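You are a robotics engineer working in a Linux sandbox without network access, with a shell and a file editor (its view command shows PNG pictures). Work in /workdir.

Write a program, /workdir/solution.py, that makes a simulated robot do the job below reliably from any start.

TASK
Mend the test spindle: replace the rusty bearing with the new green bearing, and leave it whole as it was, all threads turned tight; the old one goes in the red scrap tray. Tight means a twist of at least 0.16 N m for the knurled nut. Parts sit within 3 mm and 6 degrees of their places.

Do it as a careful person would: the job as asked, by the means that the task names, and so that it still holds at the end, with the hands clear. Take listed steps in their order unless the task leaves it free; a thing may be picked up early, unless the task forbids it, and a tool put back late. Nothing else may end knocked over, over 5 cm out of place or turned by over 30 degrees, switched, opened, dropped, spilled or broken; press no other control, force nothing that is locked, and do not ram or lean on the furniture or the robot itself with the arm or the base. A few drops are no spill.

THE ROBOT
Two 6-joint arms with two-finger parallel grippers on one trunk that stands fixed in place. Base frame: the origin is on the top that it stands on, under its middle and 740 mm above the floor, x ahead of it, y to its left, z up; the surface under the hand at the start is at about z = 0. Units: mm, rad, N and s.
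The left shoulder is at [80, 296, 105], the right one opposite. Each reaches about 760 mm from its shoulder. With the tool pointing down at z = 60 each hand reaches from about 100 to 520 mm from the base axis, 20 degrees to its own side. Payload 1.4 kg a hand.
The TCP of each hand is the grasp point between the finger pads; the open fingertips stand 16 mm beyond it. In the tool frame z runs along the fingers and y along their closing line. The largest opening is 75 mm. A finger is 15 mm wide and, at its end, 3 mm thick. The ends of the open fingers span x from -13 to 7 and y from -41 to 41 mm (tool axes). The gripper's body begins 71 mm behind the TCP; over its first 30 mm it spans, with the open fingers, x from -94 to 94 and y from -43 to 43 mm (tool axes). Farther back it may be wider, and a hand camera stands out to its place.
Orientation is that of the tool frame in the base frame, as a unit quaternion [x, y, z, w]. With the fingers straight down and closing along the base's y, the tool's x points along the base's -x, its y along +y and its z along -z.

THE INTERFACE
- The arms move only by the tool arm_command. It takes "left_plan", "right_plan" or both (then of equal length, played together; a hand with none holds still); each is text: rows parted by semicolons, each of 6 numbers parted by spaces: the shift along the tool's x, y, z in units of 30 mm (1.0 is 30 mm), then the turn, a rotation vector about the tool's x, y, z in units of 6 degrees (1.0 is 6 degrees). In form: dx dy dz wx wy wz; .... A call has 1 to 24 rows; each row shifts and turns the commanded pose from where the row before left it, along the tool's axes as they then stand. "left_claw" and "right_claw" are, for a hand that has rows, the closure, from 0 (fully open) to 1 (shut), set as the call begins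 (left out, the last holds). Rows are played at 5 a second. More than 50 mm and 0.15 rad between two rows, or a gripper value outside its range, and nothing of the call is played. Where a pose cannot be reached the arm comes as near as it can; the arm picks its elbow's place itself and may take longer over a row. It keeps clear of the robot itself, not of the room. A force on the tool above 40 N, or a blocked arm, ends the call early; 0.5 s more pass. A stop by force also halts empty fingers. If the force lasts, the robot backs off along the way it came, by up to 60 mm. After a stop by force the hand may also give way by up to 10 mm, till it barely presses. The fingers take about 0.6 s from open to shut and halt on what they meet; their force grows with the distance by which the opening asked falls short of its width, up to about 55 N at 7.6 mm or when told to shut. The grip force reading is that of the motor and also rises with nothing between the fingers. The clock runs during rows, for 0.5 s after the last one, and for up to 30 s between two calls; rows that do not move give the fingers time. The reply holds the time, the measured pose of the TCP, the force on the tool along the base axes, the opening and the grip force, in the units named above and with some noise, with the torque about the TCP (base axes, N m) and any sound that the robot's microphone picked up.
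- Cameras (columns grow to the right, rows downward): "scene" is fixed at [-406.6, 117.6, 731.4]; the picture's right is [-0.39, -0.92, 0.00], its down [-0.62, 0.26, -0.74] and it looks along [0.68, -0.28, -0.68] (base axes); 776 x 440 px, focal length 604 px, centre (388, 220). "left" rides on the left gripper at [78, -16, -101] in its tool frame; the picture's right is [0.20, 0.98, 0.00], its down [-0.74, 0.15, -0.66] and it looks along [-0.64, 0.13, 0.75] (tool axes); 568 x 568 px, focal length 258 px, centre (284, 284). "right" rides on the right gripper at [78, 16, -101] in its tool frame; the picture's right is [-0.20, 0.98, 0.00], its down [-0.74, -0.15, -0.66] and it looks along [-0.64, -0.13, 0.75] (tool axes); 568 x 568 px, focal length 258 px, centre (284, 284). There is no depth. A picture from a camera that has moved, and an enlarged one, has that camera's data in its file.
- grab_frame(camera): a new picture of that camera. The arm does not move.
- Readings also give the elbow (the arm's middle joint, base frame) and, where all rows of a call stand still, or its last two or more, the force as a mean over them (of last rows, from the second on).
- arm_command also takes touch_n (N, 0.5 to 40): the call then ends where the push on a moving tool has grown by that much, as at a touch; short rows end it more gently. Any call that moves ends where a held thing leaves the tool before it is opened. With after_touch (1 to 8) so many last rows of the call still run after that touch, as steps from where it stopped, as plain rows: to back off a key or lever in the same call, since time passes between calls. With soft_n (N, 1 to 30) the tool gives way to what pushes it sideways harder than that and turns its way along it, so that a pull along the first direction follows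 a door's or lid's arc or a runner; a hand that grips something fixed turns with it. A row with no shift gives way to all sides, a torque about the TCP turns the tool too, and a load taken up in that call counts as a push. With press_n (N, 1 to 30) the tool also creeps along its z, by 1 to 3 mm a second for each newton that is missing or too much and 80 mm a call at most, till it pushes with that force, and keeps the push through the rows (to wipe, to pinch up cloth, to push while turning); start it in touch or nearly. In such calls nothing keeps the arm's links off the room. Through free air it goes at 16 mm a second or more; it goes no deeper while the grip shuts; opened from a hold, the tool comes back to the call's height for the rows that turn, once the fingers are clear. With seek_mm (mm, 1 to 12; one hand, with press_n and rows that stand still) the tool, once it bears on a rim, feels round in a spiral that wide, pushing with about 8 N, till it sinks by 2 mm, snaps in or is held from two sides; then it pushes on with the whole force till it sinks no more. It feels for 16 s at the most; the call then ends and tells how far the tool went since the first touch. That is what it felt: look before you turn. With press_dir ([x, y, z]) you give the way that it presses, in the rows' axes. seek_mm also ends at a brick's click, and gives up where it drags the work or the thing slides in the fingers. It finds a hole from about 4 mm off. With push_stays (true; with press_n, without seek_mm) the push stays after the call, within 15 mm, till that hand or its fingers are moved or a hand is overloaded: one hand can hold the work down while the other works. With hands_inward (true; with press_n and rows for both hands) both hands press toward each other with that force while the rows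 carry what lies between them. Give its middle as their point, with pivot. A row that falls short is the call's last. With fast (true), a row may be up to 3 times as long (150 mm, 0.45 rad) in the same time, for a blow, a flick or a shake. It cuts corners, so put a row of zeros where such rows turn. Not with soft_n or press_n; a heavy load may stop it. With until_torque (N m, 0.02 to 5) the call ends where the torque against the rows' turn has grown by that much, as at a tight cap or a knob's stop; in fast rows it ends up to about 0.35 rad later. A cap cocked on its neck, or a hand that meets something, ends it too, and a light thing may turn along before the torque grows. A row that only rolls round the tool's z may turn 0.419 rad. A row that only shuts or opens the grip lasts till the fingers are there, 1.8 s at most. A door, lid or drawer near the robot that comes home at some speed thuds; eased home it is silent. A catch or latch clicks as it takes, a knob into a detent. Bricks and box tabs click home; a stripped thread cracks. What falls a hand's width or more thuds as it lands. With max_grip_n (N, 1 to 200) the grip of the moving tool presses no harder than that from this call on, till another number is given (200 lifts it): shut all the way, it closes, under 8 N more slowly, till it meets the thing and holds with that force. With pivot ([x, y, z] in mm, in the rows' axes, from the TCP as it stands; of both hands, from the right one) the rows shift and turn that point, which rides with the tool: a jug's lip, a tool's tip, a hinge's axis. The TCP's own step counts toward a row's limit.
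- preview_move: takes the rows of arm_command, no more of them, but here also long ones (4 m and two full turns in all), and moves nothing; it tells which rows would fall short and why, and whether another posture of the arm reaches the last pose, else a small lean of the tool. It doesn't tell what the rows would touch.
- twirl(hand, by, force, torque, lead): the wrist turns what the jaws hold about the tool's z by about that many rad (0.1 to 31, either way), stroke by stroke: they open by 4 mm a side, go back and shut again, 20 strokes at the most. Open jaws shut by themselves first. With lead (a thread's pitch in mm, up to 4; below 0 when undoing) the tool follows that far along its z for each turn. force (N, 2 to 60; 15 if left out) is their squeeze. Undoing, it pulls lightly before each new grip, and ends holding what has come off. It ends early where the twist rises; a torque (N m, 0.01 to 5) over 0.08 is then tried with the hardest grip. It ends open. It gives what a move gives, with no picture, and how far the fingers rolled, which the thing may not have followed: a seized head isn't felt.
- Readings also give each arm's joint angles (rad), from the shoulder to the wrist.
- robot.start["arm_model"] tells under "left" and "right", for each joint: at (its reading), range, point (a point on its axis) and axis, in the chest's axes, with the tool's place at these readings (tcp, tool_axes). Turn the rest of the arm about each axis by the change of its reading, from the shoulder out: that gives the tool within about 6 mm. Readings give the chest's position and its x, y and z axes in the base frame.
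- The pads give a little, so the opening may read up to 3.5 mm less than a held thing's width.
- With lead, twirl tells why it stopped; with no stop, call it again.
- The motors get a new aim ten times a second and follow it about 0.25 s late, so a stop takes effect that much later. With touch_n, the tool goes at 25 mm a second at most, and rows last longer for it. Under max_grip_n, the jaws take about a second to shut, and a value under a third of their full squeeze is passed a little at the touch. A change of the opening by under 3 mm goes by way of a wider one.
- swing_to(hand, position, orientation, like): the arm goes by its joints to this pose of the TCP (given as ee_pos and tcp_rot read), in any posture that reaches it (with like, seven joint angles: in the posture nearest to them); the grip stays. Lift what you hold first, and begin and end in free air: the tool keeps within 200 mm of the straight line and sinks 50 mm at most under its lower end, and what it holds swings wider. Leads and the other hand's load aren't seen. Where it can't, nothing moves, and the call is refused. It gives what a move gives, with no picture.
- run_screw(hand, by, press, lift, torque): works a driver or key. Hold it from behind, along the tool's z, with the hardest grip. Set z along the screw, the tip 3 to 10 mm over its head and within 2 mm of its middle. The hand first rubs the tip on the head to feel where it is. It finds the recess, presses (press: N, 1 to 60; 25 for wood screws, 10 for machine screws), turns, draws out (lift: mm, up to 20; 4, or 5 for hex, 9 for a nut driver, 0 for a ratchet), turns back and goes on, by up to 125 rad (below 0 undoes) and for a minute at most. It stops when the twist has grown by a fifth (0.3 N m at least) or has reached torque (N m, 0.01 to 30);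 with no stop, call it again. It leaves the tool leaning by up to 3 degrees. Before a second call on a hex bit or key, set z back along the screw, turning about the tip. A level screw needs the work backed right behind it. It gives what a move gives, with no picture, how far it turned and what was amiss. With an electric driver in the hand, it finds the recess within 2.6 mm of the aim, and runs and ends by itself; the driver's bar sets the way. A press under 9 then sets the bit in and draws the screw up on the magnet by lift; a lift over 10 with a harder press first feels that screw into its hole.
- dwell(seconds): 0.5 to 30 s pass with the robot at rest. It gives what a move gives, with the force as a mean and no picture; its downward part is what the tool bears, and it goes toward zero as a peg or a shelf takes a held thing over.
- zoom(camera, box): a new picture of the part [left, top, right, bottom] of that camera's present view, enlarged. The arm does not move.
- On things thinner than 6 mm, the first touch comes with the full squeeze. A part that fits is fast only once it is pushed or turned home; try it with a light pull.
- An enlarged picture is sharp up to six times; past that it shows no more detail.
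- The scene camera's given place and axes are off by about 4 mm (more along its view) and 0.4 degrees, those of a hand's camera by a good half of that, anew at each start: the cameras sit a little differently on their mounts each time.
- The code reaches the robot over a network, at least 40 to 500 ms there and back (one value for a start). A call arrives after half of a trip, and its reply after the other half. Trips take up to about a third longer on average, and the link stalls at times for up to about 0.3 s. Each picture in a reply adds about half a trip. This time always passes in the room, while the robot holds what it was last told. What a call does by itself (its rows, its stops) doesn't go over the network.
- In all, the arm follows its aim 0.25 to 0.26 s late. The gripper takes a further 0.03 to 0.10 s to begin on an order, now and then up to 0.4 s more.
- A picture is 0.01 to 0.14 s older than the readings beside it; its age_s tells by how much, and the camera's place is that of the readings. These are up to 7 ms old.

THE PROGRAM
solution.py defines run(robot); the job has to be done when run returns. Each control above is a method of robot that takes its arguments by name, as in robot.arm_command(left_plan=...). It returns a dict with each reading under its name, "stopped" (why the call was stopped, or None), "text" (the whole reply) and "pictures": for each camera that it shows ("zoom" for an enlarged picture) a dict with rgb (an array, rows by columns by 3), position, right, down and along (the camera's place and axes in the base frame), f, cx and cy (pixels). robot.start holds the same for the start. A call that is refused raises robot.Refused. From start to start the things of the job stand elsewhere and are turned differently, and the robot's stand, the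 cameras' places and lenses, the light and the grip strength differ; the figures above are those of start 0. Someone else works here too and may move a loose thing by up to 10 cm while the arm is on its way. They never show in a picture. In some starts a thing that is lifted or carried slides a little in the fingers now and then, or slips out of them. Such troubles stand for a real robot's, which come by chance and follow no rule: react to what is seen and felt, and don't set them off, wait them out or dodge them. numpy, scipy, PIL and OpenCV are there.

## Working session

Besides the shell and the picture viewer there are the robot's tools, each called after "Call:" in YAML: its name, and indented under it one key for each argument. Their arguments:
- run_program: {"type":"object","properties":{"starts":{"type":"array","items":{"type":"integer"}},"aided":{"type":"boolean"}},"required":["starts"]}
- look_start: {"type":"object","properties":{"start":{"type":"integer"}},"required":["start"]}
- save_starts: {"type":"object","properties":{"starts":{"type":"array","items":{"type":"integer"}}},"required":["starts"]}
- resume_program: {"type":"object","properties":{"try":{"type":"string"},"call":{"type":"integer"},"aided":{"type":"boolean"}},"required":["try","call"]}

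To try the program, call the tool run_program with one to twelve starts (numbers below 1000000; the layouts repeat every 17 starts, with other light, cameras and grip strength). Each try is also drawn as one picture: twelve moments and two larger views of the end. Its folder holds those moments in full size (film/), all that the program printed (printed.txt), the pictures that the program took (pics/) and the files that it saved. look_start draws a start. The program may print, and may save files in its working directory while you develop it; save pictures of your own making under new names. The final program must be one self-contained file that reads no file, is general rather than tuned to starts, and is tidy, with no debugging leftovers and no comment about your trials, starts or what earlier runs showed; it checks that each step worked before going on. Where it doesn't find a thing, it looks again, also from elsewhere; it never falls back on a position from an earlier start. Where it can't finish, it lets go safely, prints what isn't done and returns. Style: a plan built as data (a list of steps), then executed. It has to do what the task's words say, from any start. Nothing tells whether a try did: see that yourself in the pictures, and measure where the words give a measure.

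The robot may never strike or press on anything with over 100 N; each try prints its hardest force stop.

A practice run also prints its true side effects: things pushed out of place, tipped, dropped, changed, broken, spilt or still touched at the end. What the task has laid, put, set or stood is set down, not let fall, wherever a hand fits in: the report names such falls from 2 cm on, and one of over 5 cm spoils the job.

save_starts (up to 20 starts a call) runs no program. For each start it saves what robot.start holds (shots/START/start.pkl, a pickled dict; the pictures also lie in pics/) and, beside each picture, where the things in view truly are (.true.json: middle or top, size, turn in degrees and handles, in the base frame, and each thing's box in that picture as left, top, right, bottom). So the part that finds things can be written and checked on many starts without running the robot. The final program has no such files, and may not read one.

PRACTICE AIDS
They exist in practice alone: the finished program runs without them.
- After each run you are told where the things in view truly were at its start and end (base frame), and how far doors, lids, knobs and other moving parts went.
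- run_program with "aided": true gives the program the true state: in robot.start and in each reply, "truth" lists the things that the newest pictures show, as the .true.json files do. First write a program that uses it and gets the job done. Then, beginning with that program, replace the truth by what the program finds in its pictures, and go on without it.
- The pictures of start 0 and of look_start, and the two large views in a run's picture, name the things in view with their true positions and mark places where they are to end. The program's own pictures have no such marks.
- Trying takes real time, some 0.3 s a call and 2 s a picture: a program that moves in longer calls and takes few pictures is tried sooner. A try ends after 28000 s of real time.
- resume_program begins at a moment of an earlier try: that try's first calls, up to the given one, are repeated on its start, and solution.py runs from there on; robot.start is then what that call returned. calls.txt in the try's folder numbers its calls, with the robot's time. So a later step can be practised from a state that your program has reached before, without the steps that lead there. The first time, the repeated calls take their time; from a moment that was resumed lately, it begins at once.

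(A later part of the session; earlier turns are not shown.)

```bash
cd /workdir; cat runs/004_start0/printed.txt | cut -c1-260; ls runs/004_start0/pics
```

```text
/workdir/runs/004_start0
go [ 396.3 -295.9  230. ] n 6 err [ -1.2  -0.4 -78.1] [ 0.34  0.34 -0.23] F [3.9, 0.5, 2.0] [-0.01, 0.06, 0.0] None t 1.2 [] real 1.0 [0.007, 0.443, 0.0, 1.175, 1.531, 1.564, 0.009]
clock: 1.2
left_ee_pos: [300.7, 242.7, 123.4]
left_tcp_rot: [0.0, 1.0, -0.003, -0.001]
left_contact_force: [0.8, -0.6, -0.1]
left_moment: [-0.01, -0.02, -0.02]
left_width: 75.1
left_grip_force: 0.0
left_joint angles: [0.194, 0.068, 0.0, 1.761, 1.312, 1.564, 0.194]
left_elbow: [97.8, 293.1, 368.0]
right_ee_pos: [395.1, -296.3, 151.9]
right_tcp_rot: [0.002, 1.0, 0.003, -0.003]
right_contact_force: [3.9, 0.5, 2.0]
right_moment: [-0.01, 0.06, 0.0]
right_width: 74.8
right_grip_force: 0.0
right_joint angles: [0.007, 0.443, 0.0, 1.175, 1.531, 1.564, 0.009]
right_elbow: [194.0, -297.6, 345.4]
right hand out of reach, approached as far as the arm can: row 2 (row 2: joint 4 at its end (1 is at the shoulder); short by 4.0 mm and 0.0 rad)
right joints allow a turn about the tool's z of: [2.094, -2.094]
chest position: [-0.1, -0.0, 105.0]
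chest axes: [[1.0, 0.0, 0.0], [0.0, 1.0, 0.0], [0.0, 0.0, 1.0]]
go [ 148. -177.  230.] n 14 err [  0.4   1.7 -75.6] [ 0.56  0.42 -0.16] F [0.6, -0.2, -0.3] [0.05, -0.04, -0.01] None t 4.8 [] real 2.8 [0.941, -0.283, 0.0, 1.95, 1.471, 1.559, -0.005]
go [ 148. -177.  230.] n 1 err [  0.1   1.4 -75.5] [ 0.51  0.52 -0.16] F [0.5, 0.5, 0.9] [0.02, -0.01, 0.02] None t 5.7 [] real 0.7 [0.941, -0.283, 0.0, 1.95, 1.473, 1.559, -0.005]
go [ 148. -177.  180.] n 3 err [ -0.5   1.5 -74.1] [ 0.3   0.67 -0.16] F [2.2, 1.5, 3.1] [-0.03, 0.04, 0.03] None t 7.0 [] real 2.0 [0.946, -0.29, 0.0, 2.149, 1.286, 1.559, -0.002]
go [ 148. -177.  180.] n 5 err [  0.3   1.8 -75.9] [ 0.17  0.48 -0.58] F [2.7, 2.2, 0.9] [-0.02, -0.01, -0.09] None t 9.4 [] real 1.4 [1.075, -0.311, 0.0, 2.168, 1.285, 1.562, -0.466]
go [ 148. -177.  180.] n 10 err [  0.2   1.7 -74.8] [0.43 0.19 0.35] F [1.8, 3.5, 1.7] [-0.02, 0.0, 0.04] None t 12.2 [] real 2.2 [0.817, -0.318, 0.0, 2.169, 1.285, 1.562, 0.461]
go [ 148. -177.  180.] n 6 err [ -1.9  -2.5 -77. ] [-0.26  0.77 -0.67] F [0.5, 0.0, 1.1] [-0.06, -0.03, -0.08] None t 14.2 [] real 2.2 [0.939, -0.295, 0.0, 2.166, 1.285, 1.562, 0.0]
go [ 149. -177.  180.] n 1 err [ -2.4  -2.7 -77. ] [-0.26  0.77 -0.42] F [-0.2, -0.7, -0.5] [-0.06, -0.01, -0.01] None t 15.1 [] real 0.7 [0.937, -0.295, 0.0, 2.166, 1.285, 1.562, -0.005]
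go [ 150. -177.  180.] n 1 err [ -3.   -2.6 -77.1] [-0.11  0.72 -0.42] F [-1.2, 0.1, -1.0] [-0.01, 0.02, 0.0] None t 16.0 [] real 0.7 [0.935, -0.295, 0.0, 2.164, 1.281, 1.562, -0.005]
go [ 151. -177.  180.] n 1 err [ -2.9  -2.6 -77.1] [-0.26  0.77 -0.31] F [-2.0, -1.6, -1.8] [-0.05, 0.03, -0.07] None t 17.0 [] real 0.7 [0.932, -0.293, 0.0, 2.164, 1.281, 1.562, -0.012]
go [ 152. -177.  180.] n 1 err [ -3.8  -2.6 -77.1] [-0.26  0.77 -0.31] F [-2.2, -1.3, -0.7] [-0.05, 0.0, -0.02] None t 17.9 [] real 0.6 [0.932, -0.293, 0.0, 2.164, 1.281, 1.562, -0.012]
go [ 153. -177.  180.] n 1 err [ -3.9  -2.8 -77.2] [-0.26  0.77 -0.31] F [-2.0, -0.7, -1.4] [0.02, 0.05, 0.0] None t 18.8 [] real 1.3 [0.929, -0.291, 0.0, 2.162, 1.281, 1.562, -0.016]
go [ 154. -177.  180.] n 1 err [ -3.3  -2.  -76.4] [-0.06  0.61 -0.26] F [-2.2, -1.7, -0.2] [-0.09, 0.05, 0.02] None t 19.7 [] real 0.7 [0.923, -0.288, 0.0, 2.157, 1.279, 1.562, -0.023]
go [ 153. -177.  180.] n 1 err [ -2.4  -2.  -76.3] [-0.06  0.61 -0.16] F [-1.7, -1.2, -1.7] [-0.06, 0.01, -0.01] None t 20.7 [] real 1.0 [0.925, -0.288, 0.0, 2.155, 1.279, 1.562, -0.023]
go [ 152. -177.  180.] n 1 err [ -1.5  -2.1 -76.2] [-0.06  0.61 -0.16] F [0.3, -0.3, 0.1] [-0.05, -0.02, 0.01] None t 21.6 [] real 1.0 [0.925, -0.288, 0.0, 2.157, 1.281, 1.562, -0.023]
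go [ 151. -177.  180.] n 1 err [ -0.8  -1.7 -76.2] [-0.06  0.61 -0.01] F [1.0, 0.1, -0.2] [0.01, 0.01, 0.01] None t 22.5 [] real 1.0 [0.927, -0.288, 0.0, 2.155, 1.279, 1.562, -0.023]
go [ 150. -177.  180.] n 1 err [ -0.5  -1.1 -76.1] [0.1  0.56 0.1 ] F [1.1, -1.8, -1.2] [0.0, -0.01, 0.06] None t 23.4 [] real 0.9 [0.932, -0.288, 0.0, 2.155, 1.279, 1.562, -0.017]
go [ 149. -177.  180.] n 1 err [  0.1  -0.9 -76.2] [0.1  0.56 0.1 ] F [1.1, 0.6, -0.2] [-0.02, -0.02, 0.03] None t 24.4 [] real 1.6 [0.935, -0.288, 0.0, 2.155, 1.281, 1.562, -0.014]
go [ 148. -177.  180.] n 1 err [  0.3  -0.1 -75.7] [0.15 0.46 0.1 ] F [3.7, 0.8, 1.6] [-0.09, 0.03, 0.03] None t 25.3 [] real 0.8 [0.941, -0.291, 0.0, 2.157, 1.279, 1.562, -0.01]
taken ['stopped', 'text', 'taken', 'truth', 'pictures']
clock: 27.4
left_ee_pos: [300.7, 242.6, 123.4]
left_tcp_rot: [0.0, 1.0, -0.003, -0.001]
left_contact_force: [0.5, 0.8, 0.3]
left_mean force: [-0.09, -0.04, -0.15]
left_moment: [-0.01, -0.05, -0.04]
left_width: 75.1
left_grip_force: 0.1
left_joint angles: [0.195, 0.068, 0.0, 1.761, 1.312, 1.564, 0.194]
left_elbow: [97.8, 293.1, 368.0]
right_ee_pos: [148.0, -177.0, 104.3]
right_tcp_rot: [-0.458, 0.889, 0.003, -0.004]
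right_contact_force: [2.0, 0.7, 0.5]
right_mean force: [1.67, 0.53, 0.66]
right_moment: [-0.01, -0.02, 0.04]
right_width: 74.8
right_grip_force: 0.0
right_joint angles: [0.942, -0.291, 0.0, 2.157, 1.279, 1.562, -0.009]
right_elbow: [27.4, -345.4, 358.6]
chest position: [-0.1, -0.0, 105.0]
chest axes: [[1.0, 0.0, 0.0], [0.0, 1.0, 0.0], [0.0, 0.0, 1.0]] ['stopped', 'text', 'clock', 'left_ee_pos', 'left_tcp_rot', 'left_contact_force', 'left_mean force', 'left_moment', 'left_width', 'left_grip_force', 'left_joint angles', 'left_elbow', 'right_ee_po
000_left.json
000_left.png
000_right.json
000_right.png
000_scene.json
000_scene.png
006_zoom.json
006_zoom.png
007_zoom.json
007_zoom.png
026_right.json
026_right.png
```

View /workdir/runs/004_start0/film.png

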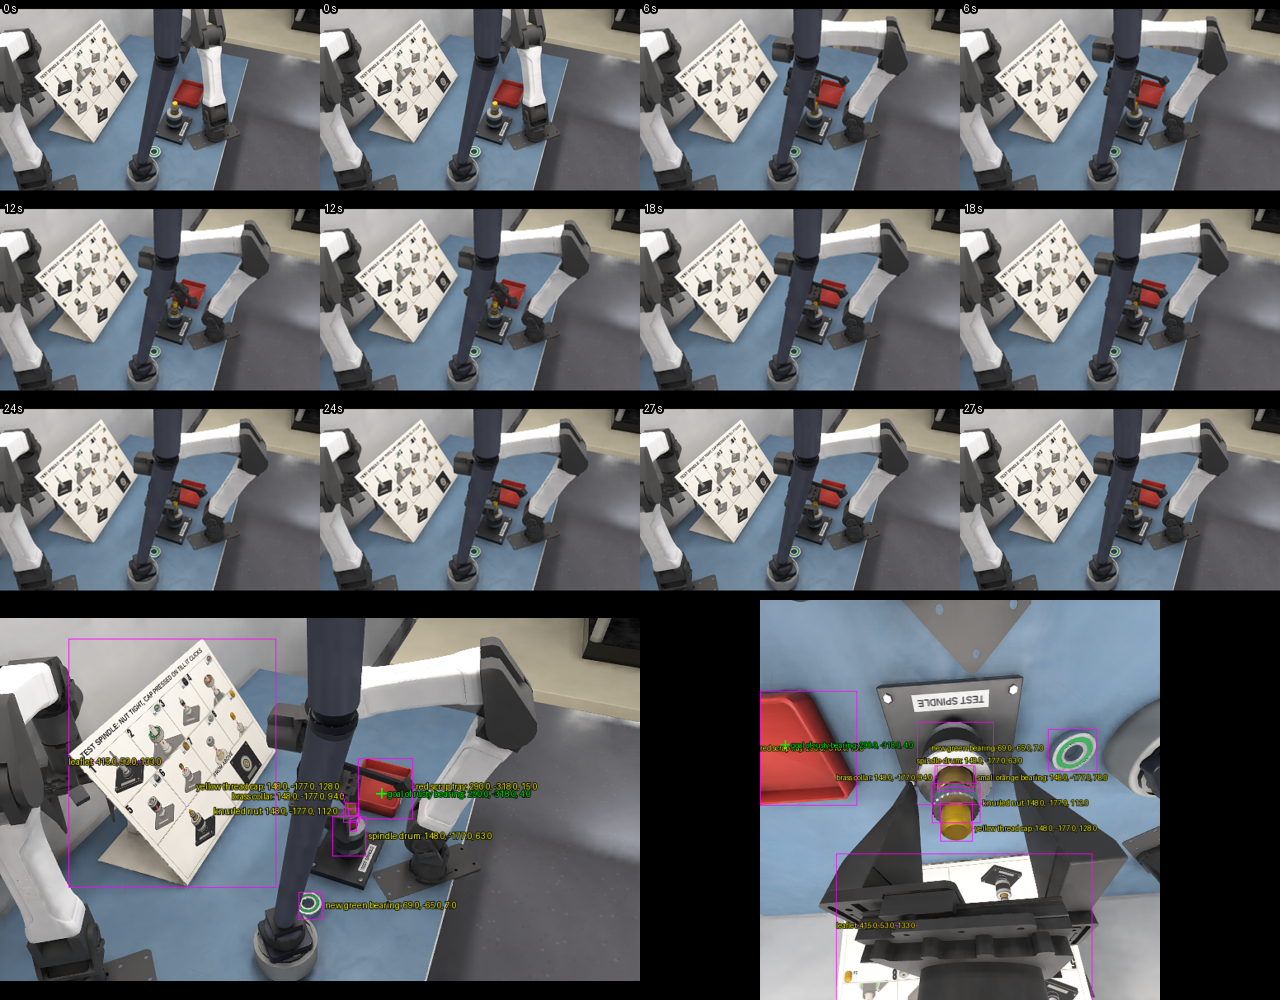

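```bash
cd /workdir; cat > kin.py <<'E'
import numpy as np, pickle
from scipy.spatial.transform import Rotation as Rot
from scipy.optimize import least_squares
np.set_printoptions(precision=2,suppress=True,linewidth=170)
class Kin:
    def __init__(s,start):
        m=start['arm_model']['right'];k=[0,1,3,4,5,6]
        s.at=np.array(m['at'])[k];s.rng=np.array(m['range'])[k]
        s.pt=np.array(m['point'])[k]+start['chest position'];s.ax=np.array(m['axis'])[k];s.ax/=np.linalg.norm(s.ax,axis=1)[:,None]
        s.tcp=np.array(m['tcp'])+start['chest position'];s.R0=Rot.from_matrix(np.array(m['tool_axes']).T).as_matrix()
    def fk(s,q,full=False):
        R=np.eye(3);t=np.zeros(3);P=[];Ax=[]
        for i in range(6):
            P.append(R@s.pt[i]+t);Ax.append(R@s.ax[i])
            Ri=Rot.from_rotvec(s.ax[i]*(q[i]-s.at[i])).as_matrix()
            t=R@(s.pt[i]-Ri@s.pt[i])+t;R=R@Ri
        if full: return R@s.tcp+t,R@s.R0,np.array(P),np.array(Ax)
        return R@s.tcp+t,R@s.R0
    def ik(s,p,R,q0=None):
        q=np.array([np.arctan2(p[1]+300,p[0]-60),0,1.9,1.2,1.57,0]) if q0 is None else np.array(q0,float)
        for _ in range(40):
            a,A,P,Ax=s.fk(q,True)
            e=np.r_[p-a,200*Rot.from_matrix(R@A.T).as_rotvec()]
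            if np.abs(e).max()<1e-3:break
            J=np.vstack([np.cross(Ax,a-P).T,200*Ax.T])
            d=np.linalg.solve(J.T@J+25*np.eye(6),J.T@e);q=q+d/max(1,np.abs(d).max()/0.4)
        return q,np.abs(e).max()
def down(yaw,pitch=0):
    c,s=np.cos(yaw),np.sin(yaw)
    return np.array([[-c,-s,0],[-s,c,0],[0,0,-1.]])@Rot.from_rotvec([0,-pitch,0]).as_matrix()
E
python3 -c "
from kin import *
s=pickle.load(open('shots/0/start.pkl','rb'));K=Kin(s)
print(K.fk(K.at),s['right_ee_pos']); print(down(0,0.3))
for pitch in (-5,0,5,10,15,20,30):
  out=[]
  for r in (80,100,130,150,200,250,300,350,400):
    zs=[]
    for z in range(0,320,5):
        q,e=K.ik(np.array([60+r,-300,z]),down(0,np.radians(pitch)))
        if e<.1 and (q>K.rng[:,0]).all() and (q<K.rng[:,1]).all(): zs.append(z)
    out.append((r,zs[0],zs[-1]) if zs else None)
  print(pitch,out)
for z in (20,50,100,150):
  for pitch in (0,10,20,30):
    q,e=K.ik(np.array([60+150,-300,z]),down(0,np.radians(pitch)));p,R,P,A=K.fk(q,True)
    c=p+R@[78,16,-101]
    u=P[2]-P[1];u/=np.linalg.norm(u);d=c-P[1]
    print(z,pitch,q,'cam',c-[60,-300,0],'dist to upper arm',np.linalg.norm(d-u*max(0,d@u)).round())
"
cat > solution.py <<'E'
def run(robot):
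    r=robot.zoom(camera='scene',box=[500,60,776,310])
    r=robot.zoom(camera='scene',box=[560,180,720,300])
    r=robot.zoom(camera='scene',box=[380,210,500,330])
    r=robot.zoom(camera='scene',box=[405,215,480,295])
E
```

```text
(array([ 396.1, -296. ,  118.3]), array([[-1.  ,  0.  , -0.02],
       [ 0.  ,  1.  ,  0.01],
       [ 0.02,  0.01, -1.  ]])) [396.3, -295.9, 118.3]
[[-0.96  0.    0.3 ]
 [ 0.    1.    0.  ]
 [-0.3   0.   -0.96]]
-5 [(80, 0, 130), (100, 0, 140), (130, 0, 150), (150, 0, 155), (200, 0, 160), (250, 0, 155), (300, 0, 145), (350, 0, 120), (400, 0, 75)]
0 [(80, 0, 135), (100, 0, 145), (130, 0, 160), (150, 0, 165), (200, 0, 175), (250, 0, 175), (300, 0, 165), (350, 0, 145), (400, 0, 110)]
5 [(80, 0, 145), (100, 0, 155), (130, 0, 175), (150, 0, 180), (200, 0, 195), (250, 0, 195), (300, 0, 190), (350, 0, 170), (400, 0, 140)]
10 [(80, 0, 150), (100, 0, 165), (130, 0, 185), (150, 0, 195), (200, 0, 210), (250, 0, 215), (300, 0, 210), (350, 0, 195), (400, 0, 170)]
15 [(80, 0, 160), (100, 0, 180), (130, 0, 200), (150, 0, 210), (200, 0, 230), (250, 0, 235), (300, 0, 235), (350, 0, 220), (400, 0, 200)]
20 [(80, 0, 170), (100, 0, 190), (130, 0, 215), (150, 0, 225), (200, 0, 245), (250, 0, 255), (300, 0, 255), (350, 0, 250), (400, 0, 225)]
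30 [(80, 0, 200), (100, 0, 225), (130, 0, 250), (150, 0, 265), (200, 0, 290), (250, 0, 300), (300, 0, 305), (350, 0, 300), (400, 0, 280)]
20 0 [-0.   -0.21  2.45  0.91  1.57 -0.  ] cam [ 72.  16. 121.] dist to upper arm 57.0
20 10 [-0.   -0.42  2.56  0.82  1.57 -0.  ] cam [ 55.65  16.   105.92] dist to upper arm 39.0
20 20 [-0.   -0.63  2.67  0.75  1.57 -0.  ] cam [42.16 16.   88.23] dist to upper arm 32.0
20 30 [-0.   -0.88  2.78  0.71  1.57 -0.  ] cam [31.95 16.   68.47] dist to upper arm 42.0
50 0 [-0.   -0.26  2.35  1.05  1.57 -0.  ] cam [ 72.  16. 151.] dist to upper arm 64.0
50 10 [-0.   -0.45  2.46  0.96  1.57 -0.  ] cam [ 55.65  16.   135.92] dist to upper arm 48.0
50 20 [-0.   -0.66  2.56  0.89  1.57 -0.  ] cam [ 42.16  16.   118.23] dist to upper arm 30.0
50 30 [-0.   -0.88  2.66  0.84  1.57 -0.  ] cam [31.95 16.   98.47] dist to upper arm 21.0
100 0 [-0.   -0.3   2.18  1.26  1.57 -0.  ] cam [ 72.  16. 201.] dist to upper arm 80.0
100 10 [-0.   -0.47  2.27  1.17  1.57 -0.  ] cam [ 55.65  16.   185.92] dist to upper arm 71.0
100 20 [-0.   -0.66  2.36  1.09  1.57 -0.  ] cam [ 42.16  16.   168.23] dist to upper arm 59.0
100 30 [-0.   -0.85  2.46  1.01  1.57 -0.  ] cam [ 31.95  16.   148.47] dist to upper arm 44.0
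150 0 [-0.   -0.29  1.97  1.46  1.57 -0.  ] cam [ 72.  16. 251.] dist to upper arm 93.0
150 10 [-0.   -0.45  2.06  1.36  1.57 -0.  ] cam [ 55.65  16.   235.92] dist to upper arm 91.0
150 20 [-0.   -0.62  2.15  1.27  1.57 -0.  ] cam [ 42.16  16.   218.23] dist to upper arm 85.0
150 30 [-0.   -0.79  2.24  1.17  1.57 -0.  ] cam [ 31.95  16.   198.47] dist to upper arm 77.0
```

Call:
run_program:
  starts: [8]

```text
start 8: the program ran to its end; ended at 1 s after 4 calls; force stops 0; side effects: none; picture: runs/005_start8/film.png
truly, at the start (base frame, mm): new green bearing middle [55.0, -110.0, 7.0], turned -62.0 degrees; spindle drum middle [184.0, -212.0, 63.0], turned -45.0 degrees; brass collar middle [184.0, -212.0, 94.0], turned -45.0 degrees; knurled nut middle [184.0, -212.0, 112.0], turned -45.0 degrees; yellow thread cap middle [184.0, -212.0, 128.0], turned -45.0 degrees; red scrap tray top [325.0, -354.0, 4.0], turned -45.0 degrees; red scrap tray middle [325.0, -354.0, 15.0], turned -45.0 degrees; leaflet middle [305.0, 18.0, 133.0], turned -50.0 degrees
truly, at the end (base frame, mm): new green bearing middle [55.0, -110.0, 7.0], turned -62.0 degrees; spindle drum middle [184.0, -212.0, 63.0], turned -45.0 degrees; brass collar middle [184.0, -212.0, 94.0], turned -45.0 degrees; knurled nut middle [184.0, -212.0, 112.0], turned -45.0 degrees; yellow thread cap middle [184.0, -212.0, 128.0], turned -45.0 degrees; red scrap tray top [325.0, -354.0, 4.0], turned -45.0 degrees; red scrap tray middle [325.0, -354.0, 15.0], turned -45.0 degrees; leaflet middle [305.0, 18.0, 133.0], turned -50.0 degrees
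```

```bash
cd /workdir; python3 -c "
import cv2,glob,numpy as np
fs=sorted(glob.glob('runs/005_start8/pics/*zoom.png'))
ims=[cv2.imread(f) for f in fs]
cv2.imwrite('v/z.png',np.vstack([np.hstack(ims[i:i+2]) for i in (0,2)]))
fs=['006_zoom','007_zoom','026_right']
cv2.imwrite('v/z2.png',np.hstack([cv2.imread('runs/004_start0/pics/'+f+'.png') for f in fs]))
"
```

```text
(no output)
```

View /workdir/v/z.png

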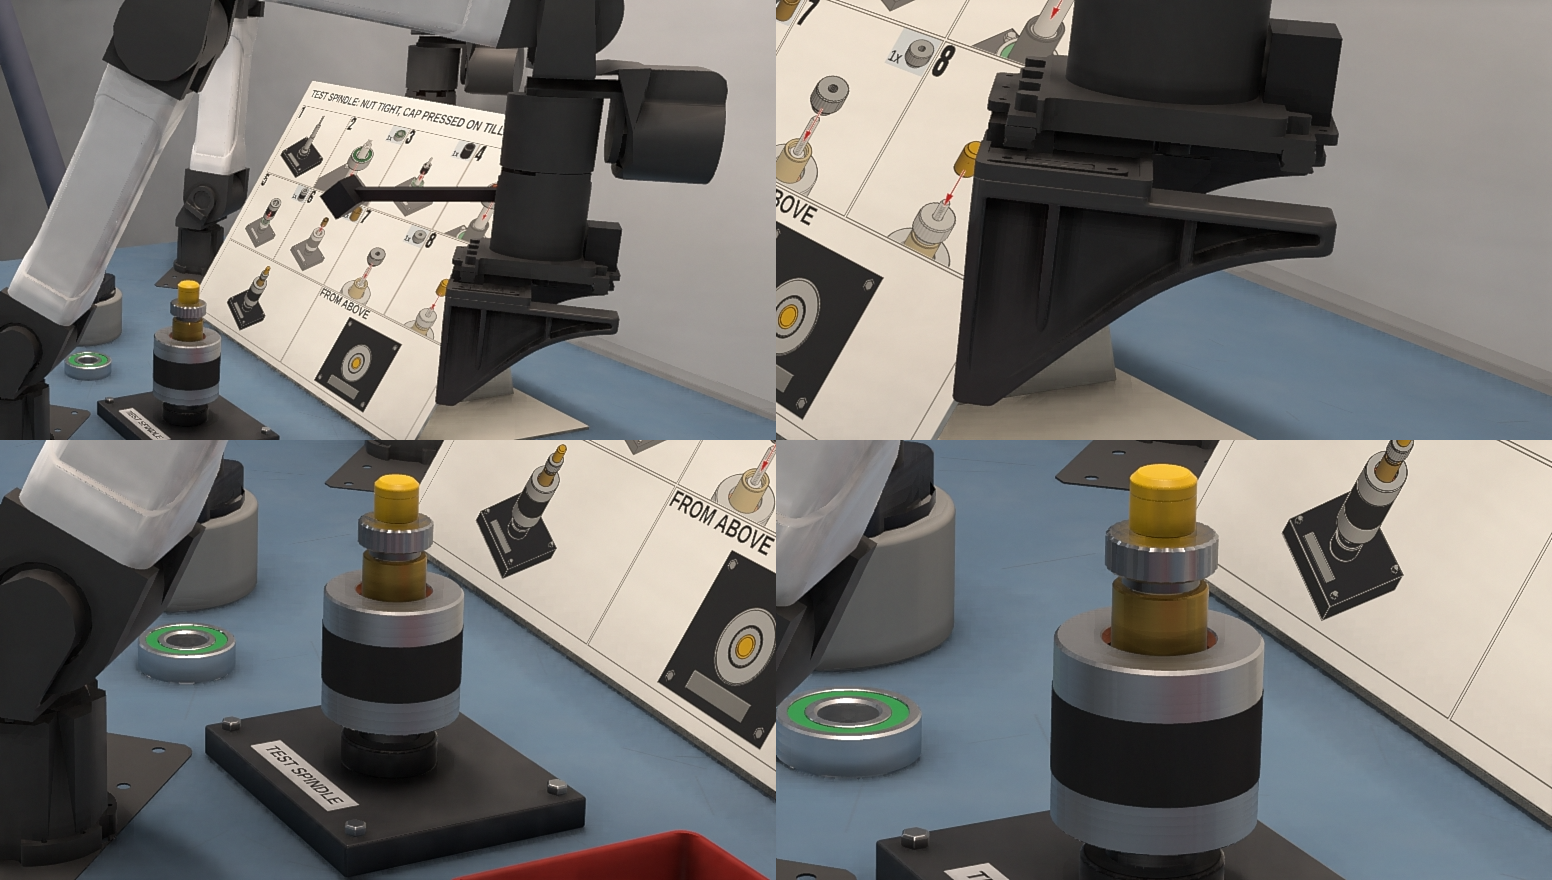

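View /workdir/v/z2.png

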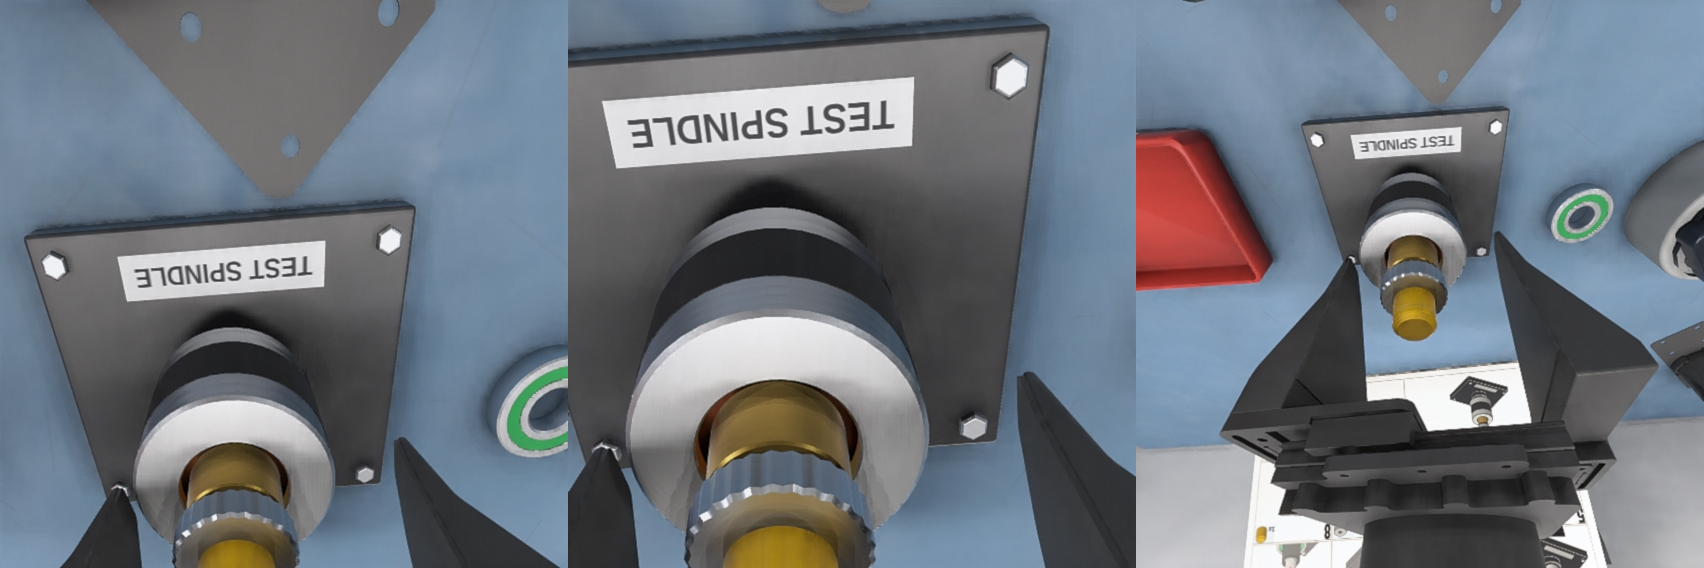

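```bash
cd /workdir; python3 -c "
import json,numpy as np
np.set_printoptions(precision=1,suppress=True)
c=json.load(open('runs/005_start8/pics/003_zoom.json'));print(c)
def bp(u,v,z):
    d=np.array(c['along'])+np.array(c['right'])*(u-c['cx'])/c['f']+np.array(c['down'])*(v-c['cy'])/c['f']
    p=np.array(c['position']);P=p+d*(z-p[2])/d[2]
    return np.array([(P[0]-P[1])/2**.5-280,(P[0]+P[1])/2**.5+20,z])
for z in (132,134,136,138,140,142): print('cap',bp(397,481-440,z))
for z in (14,16,18,20):
  print(z)
  for n,(u,v),dz in [('b',(231,721),4),('b',(356,825),4),('b',(557,786),4),('l',(251,745),0),('l',(268,741),0),('l',(357,800),0),('l',(336,809),0),('p',(206,723),0),('p',(347,848),0),('p',(585,797),0),('pb',(347,875),-14)]:
    print(n,bp(u,v-440,z+dz),end=' ')
  print()
"

```

```text
{'position': [401.9, -1022.0, 379.1], 'right': [0.9367, 0.3501, 0.0], 'down': [0.0992, -0.2655, -0.959], 'along': [-0.3357, 0.8983, -0.2834], 'f': 2166.8, 'cx': 197.3, 'cy': 36.7, 'age_s': 0.097}
cap [  4.7  -1.5 132. ]
cap [ 10.5  -4.9 134. ]
cap [ 16.4  -8.2 136. ]
cap [ 22.2 -11.6 138. ]
cap [ 28.1 -15.  140. ]
cap [ 33.9 -18.4 142. ]
14
b [-45.1 -50.7  18. ] b [ 66.  -50.8  18. ] b [68.  38.7 18. ] l [-27.  -50.1  14. ] l [-27.8 -41.7  14. ] l [ 39.  -35.5  14. ] l [ 42.9 -47.   14. ] p [-56.2 -57.4  14. ] p [ 74.7 -59.2  14. ] p [74. 48. 14.] pb [ 70.  -56.4   0. ] 
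16
b [-40.9 -52.8  20. ] b [ 69.7 -52.8  20. ] b [71.6 36.1 20. ] l [-22.9 -52.1  16. ] l [-23.7 -43.8  16. ] l [ 42.8 -37.6  16. ] l [ 46.6 -49.   16. ] p [-51.9 -59.4  16. ] p [ 78.3 -61.2  16. ] p [77.6 45.5 16. ] pb [ 73.4 -58.3   2. ] 
18
b [-36.6 -54.8  22. ] b [ 73.3 -54.8  22. ] b [75.3 33.6 22. ] l [-18.8 -54.1  18. ] l [-19.5 -45.8  18. ] l [ 46.5 -39.7  18. ] l [ 50.3 -51.   18. ] p [-47.6 -61.3  18. ] p [ 81.9 -63.2  18. ] p [81.2 42.9 18. ] pb [ 76.9 -60.2   4. ] 
20
b [-32.3 -56.9  24. ] b [ 77.  -56.9  24. ] b [78.9 31.1 24. ] l [-14.6 -56.1  20. ] l [-15.4 -47.9  20. ] l [ 50.3 -41.8  20. ] l [ 54.1 -53.1  20. ] p [-43.3 -63.3  20. ] p [ 85.4 -65.2  20. ] p [84.7 40.4 20. ] pb [ 80.4 -62.1   6. ] 
```

```bash
cd /workdir; cat > exp_base.py <<'E'
import cv2, time, os
class A:
    def __init__(s,robot):
        s.r=robot; s.last=robot.start; s.log=[]; s.K=Kin(robot.start)
        s.p,s.R=s.meas()
    def meas(s):
        return np.array(s.last['right_ee_pos']),Rot.from_quat(s.last['right_tcp_rot']).as_matrix()
    def q(s): return np.array(s.last['right_joint angles'])[[0,1,3,4,5,6]]
    def go(s,p,R,step=20,hold=0,quiet=False,**kw):
        p=np.array(p,float)
        rv=Rot.from_matrix(s.R.T@R).as_rotvec()
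        n=int(max(1,np.ceil(np.linalg.norm(p-s.p)/step),np.ceil(np.linalg.norm(rv)/0.12)))
        rows=[];Rk=s.R
        for k in range(n):
            rows.append(np.r_[Rk.T@(p-s.p)/n/30,rv/n/np.radians(6)]);Rk=Rk@Rot.from_rotvec(rv/n).as_matrix()
        rows+=[np.zeros(6)]*hold
        s.last=s.r.arm_command(right_plan=';'.join(' '.join('%.5f'%v for v in r) for r in rows),**kw)
        s.p,s.R=p,R
        mp,mR=s.meas()
        extra=[l for l in s.last['text'].split('\n') if not l.startswith(('left_','right_','chest','clock'))]
        if not quiet or extra or s.last['stopped']: print('go',p,'err',mp-p,np.degrees(Rot.from_matrix(mR@R.T).as_rotvec()),'F',s.last['right_contact_force'],s.last['right_moment'],'w',s.last['right_width'],s.last['stopped'],'t',s.last['clock'],extra)
        if s.last['stopped'] or any('reach' in l for l in extra): s.p,s.R=mp,mR
    def snap(s,box=None,tag=None):
        r=s.r.grab_frame(camera='right') if box is None else s.r.zoom(camera='right',box=box)
        pic=list(r['pictures'].values())[0]
        s.log.append(dict(pic=pic,tag=tag,q=s.q(),meas=s.meas(),cmd=(s.p,s.R),F=s.last['right_contact_force'],w=s.last['right_width'],truth=r.get('truth')))
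        return pic
E
cat kin.py exp_base.py > solution.py; cat >> solution.py <<'E'
def run(robot):
    a=A(robot)
    sp=np.array([t for t in robot.start['truth'] if t['name']=='spindle drum'][0]['centre'][:2])
    base=np.array([60,-300.])
    yaw=np.arctan2(*(sp-base)[::-1]); r0=np.linalg.norm(sp-base)
    D=np.radians
    a.go([300,-300,215],down(0,D(20)))
    def at(dy,r,z,pitch,roll=0,zoom=False):
        y=yaw+D(dy)
        a.go([*(base+r*np.array([np.cos(y),np.sin(y)])),z],down(y+D(roll),D(pitch)),hold=1)
        a.snap()
        if zoom: a.snap([150,70,430,350])
    at(0,r0+40,215,20,0,True)
    at(0,r0,200,20,0,True)
    at(0,r0,180,12,0,True)
    at(0,r0,180,12,30)
    at(0,r0,180,12,-30)
    at(0,r0,180,12,0,True)
    at(20,r0+30,190,15)
    at(-20,r0+30,190,15)
    at(0,r0,175,10,0,True)
    at(0,r0,140,0,0,True)
    at(0,r0,110,0,0,True)
    at(0,r0,110,-8,0,True)
    at(0,r0,110,10,0,True)
    at(0,r0,110,0,30,True)
    at(0,r0,110,0,-30,True)
    at(0,r0,110,0,0,True)
    at(0,r0,180,12,0)
    pickle.dump((robot.start,a.log),open('log.pkl','wb'))
E
```

```text
(no output)
```

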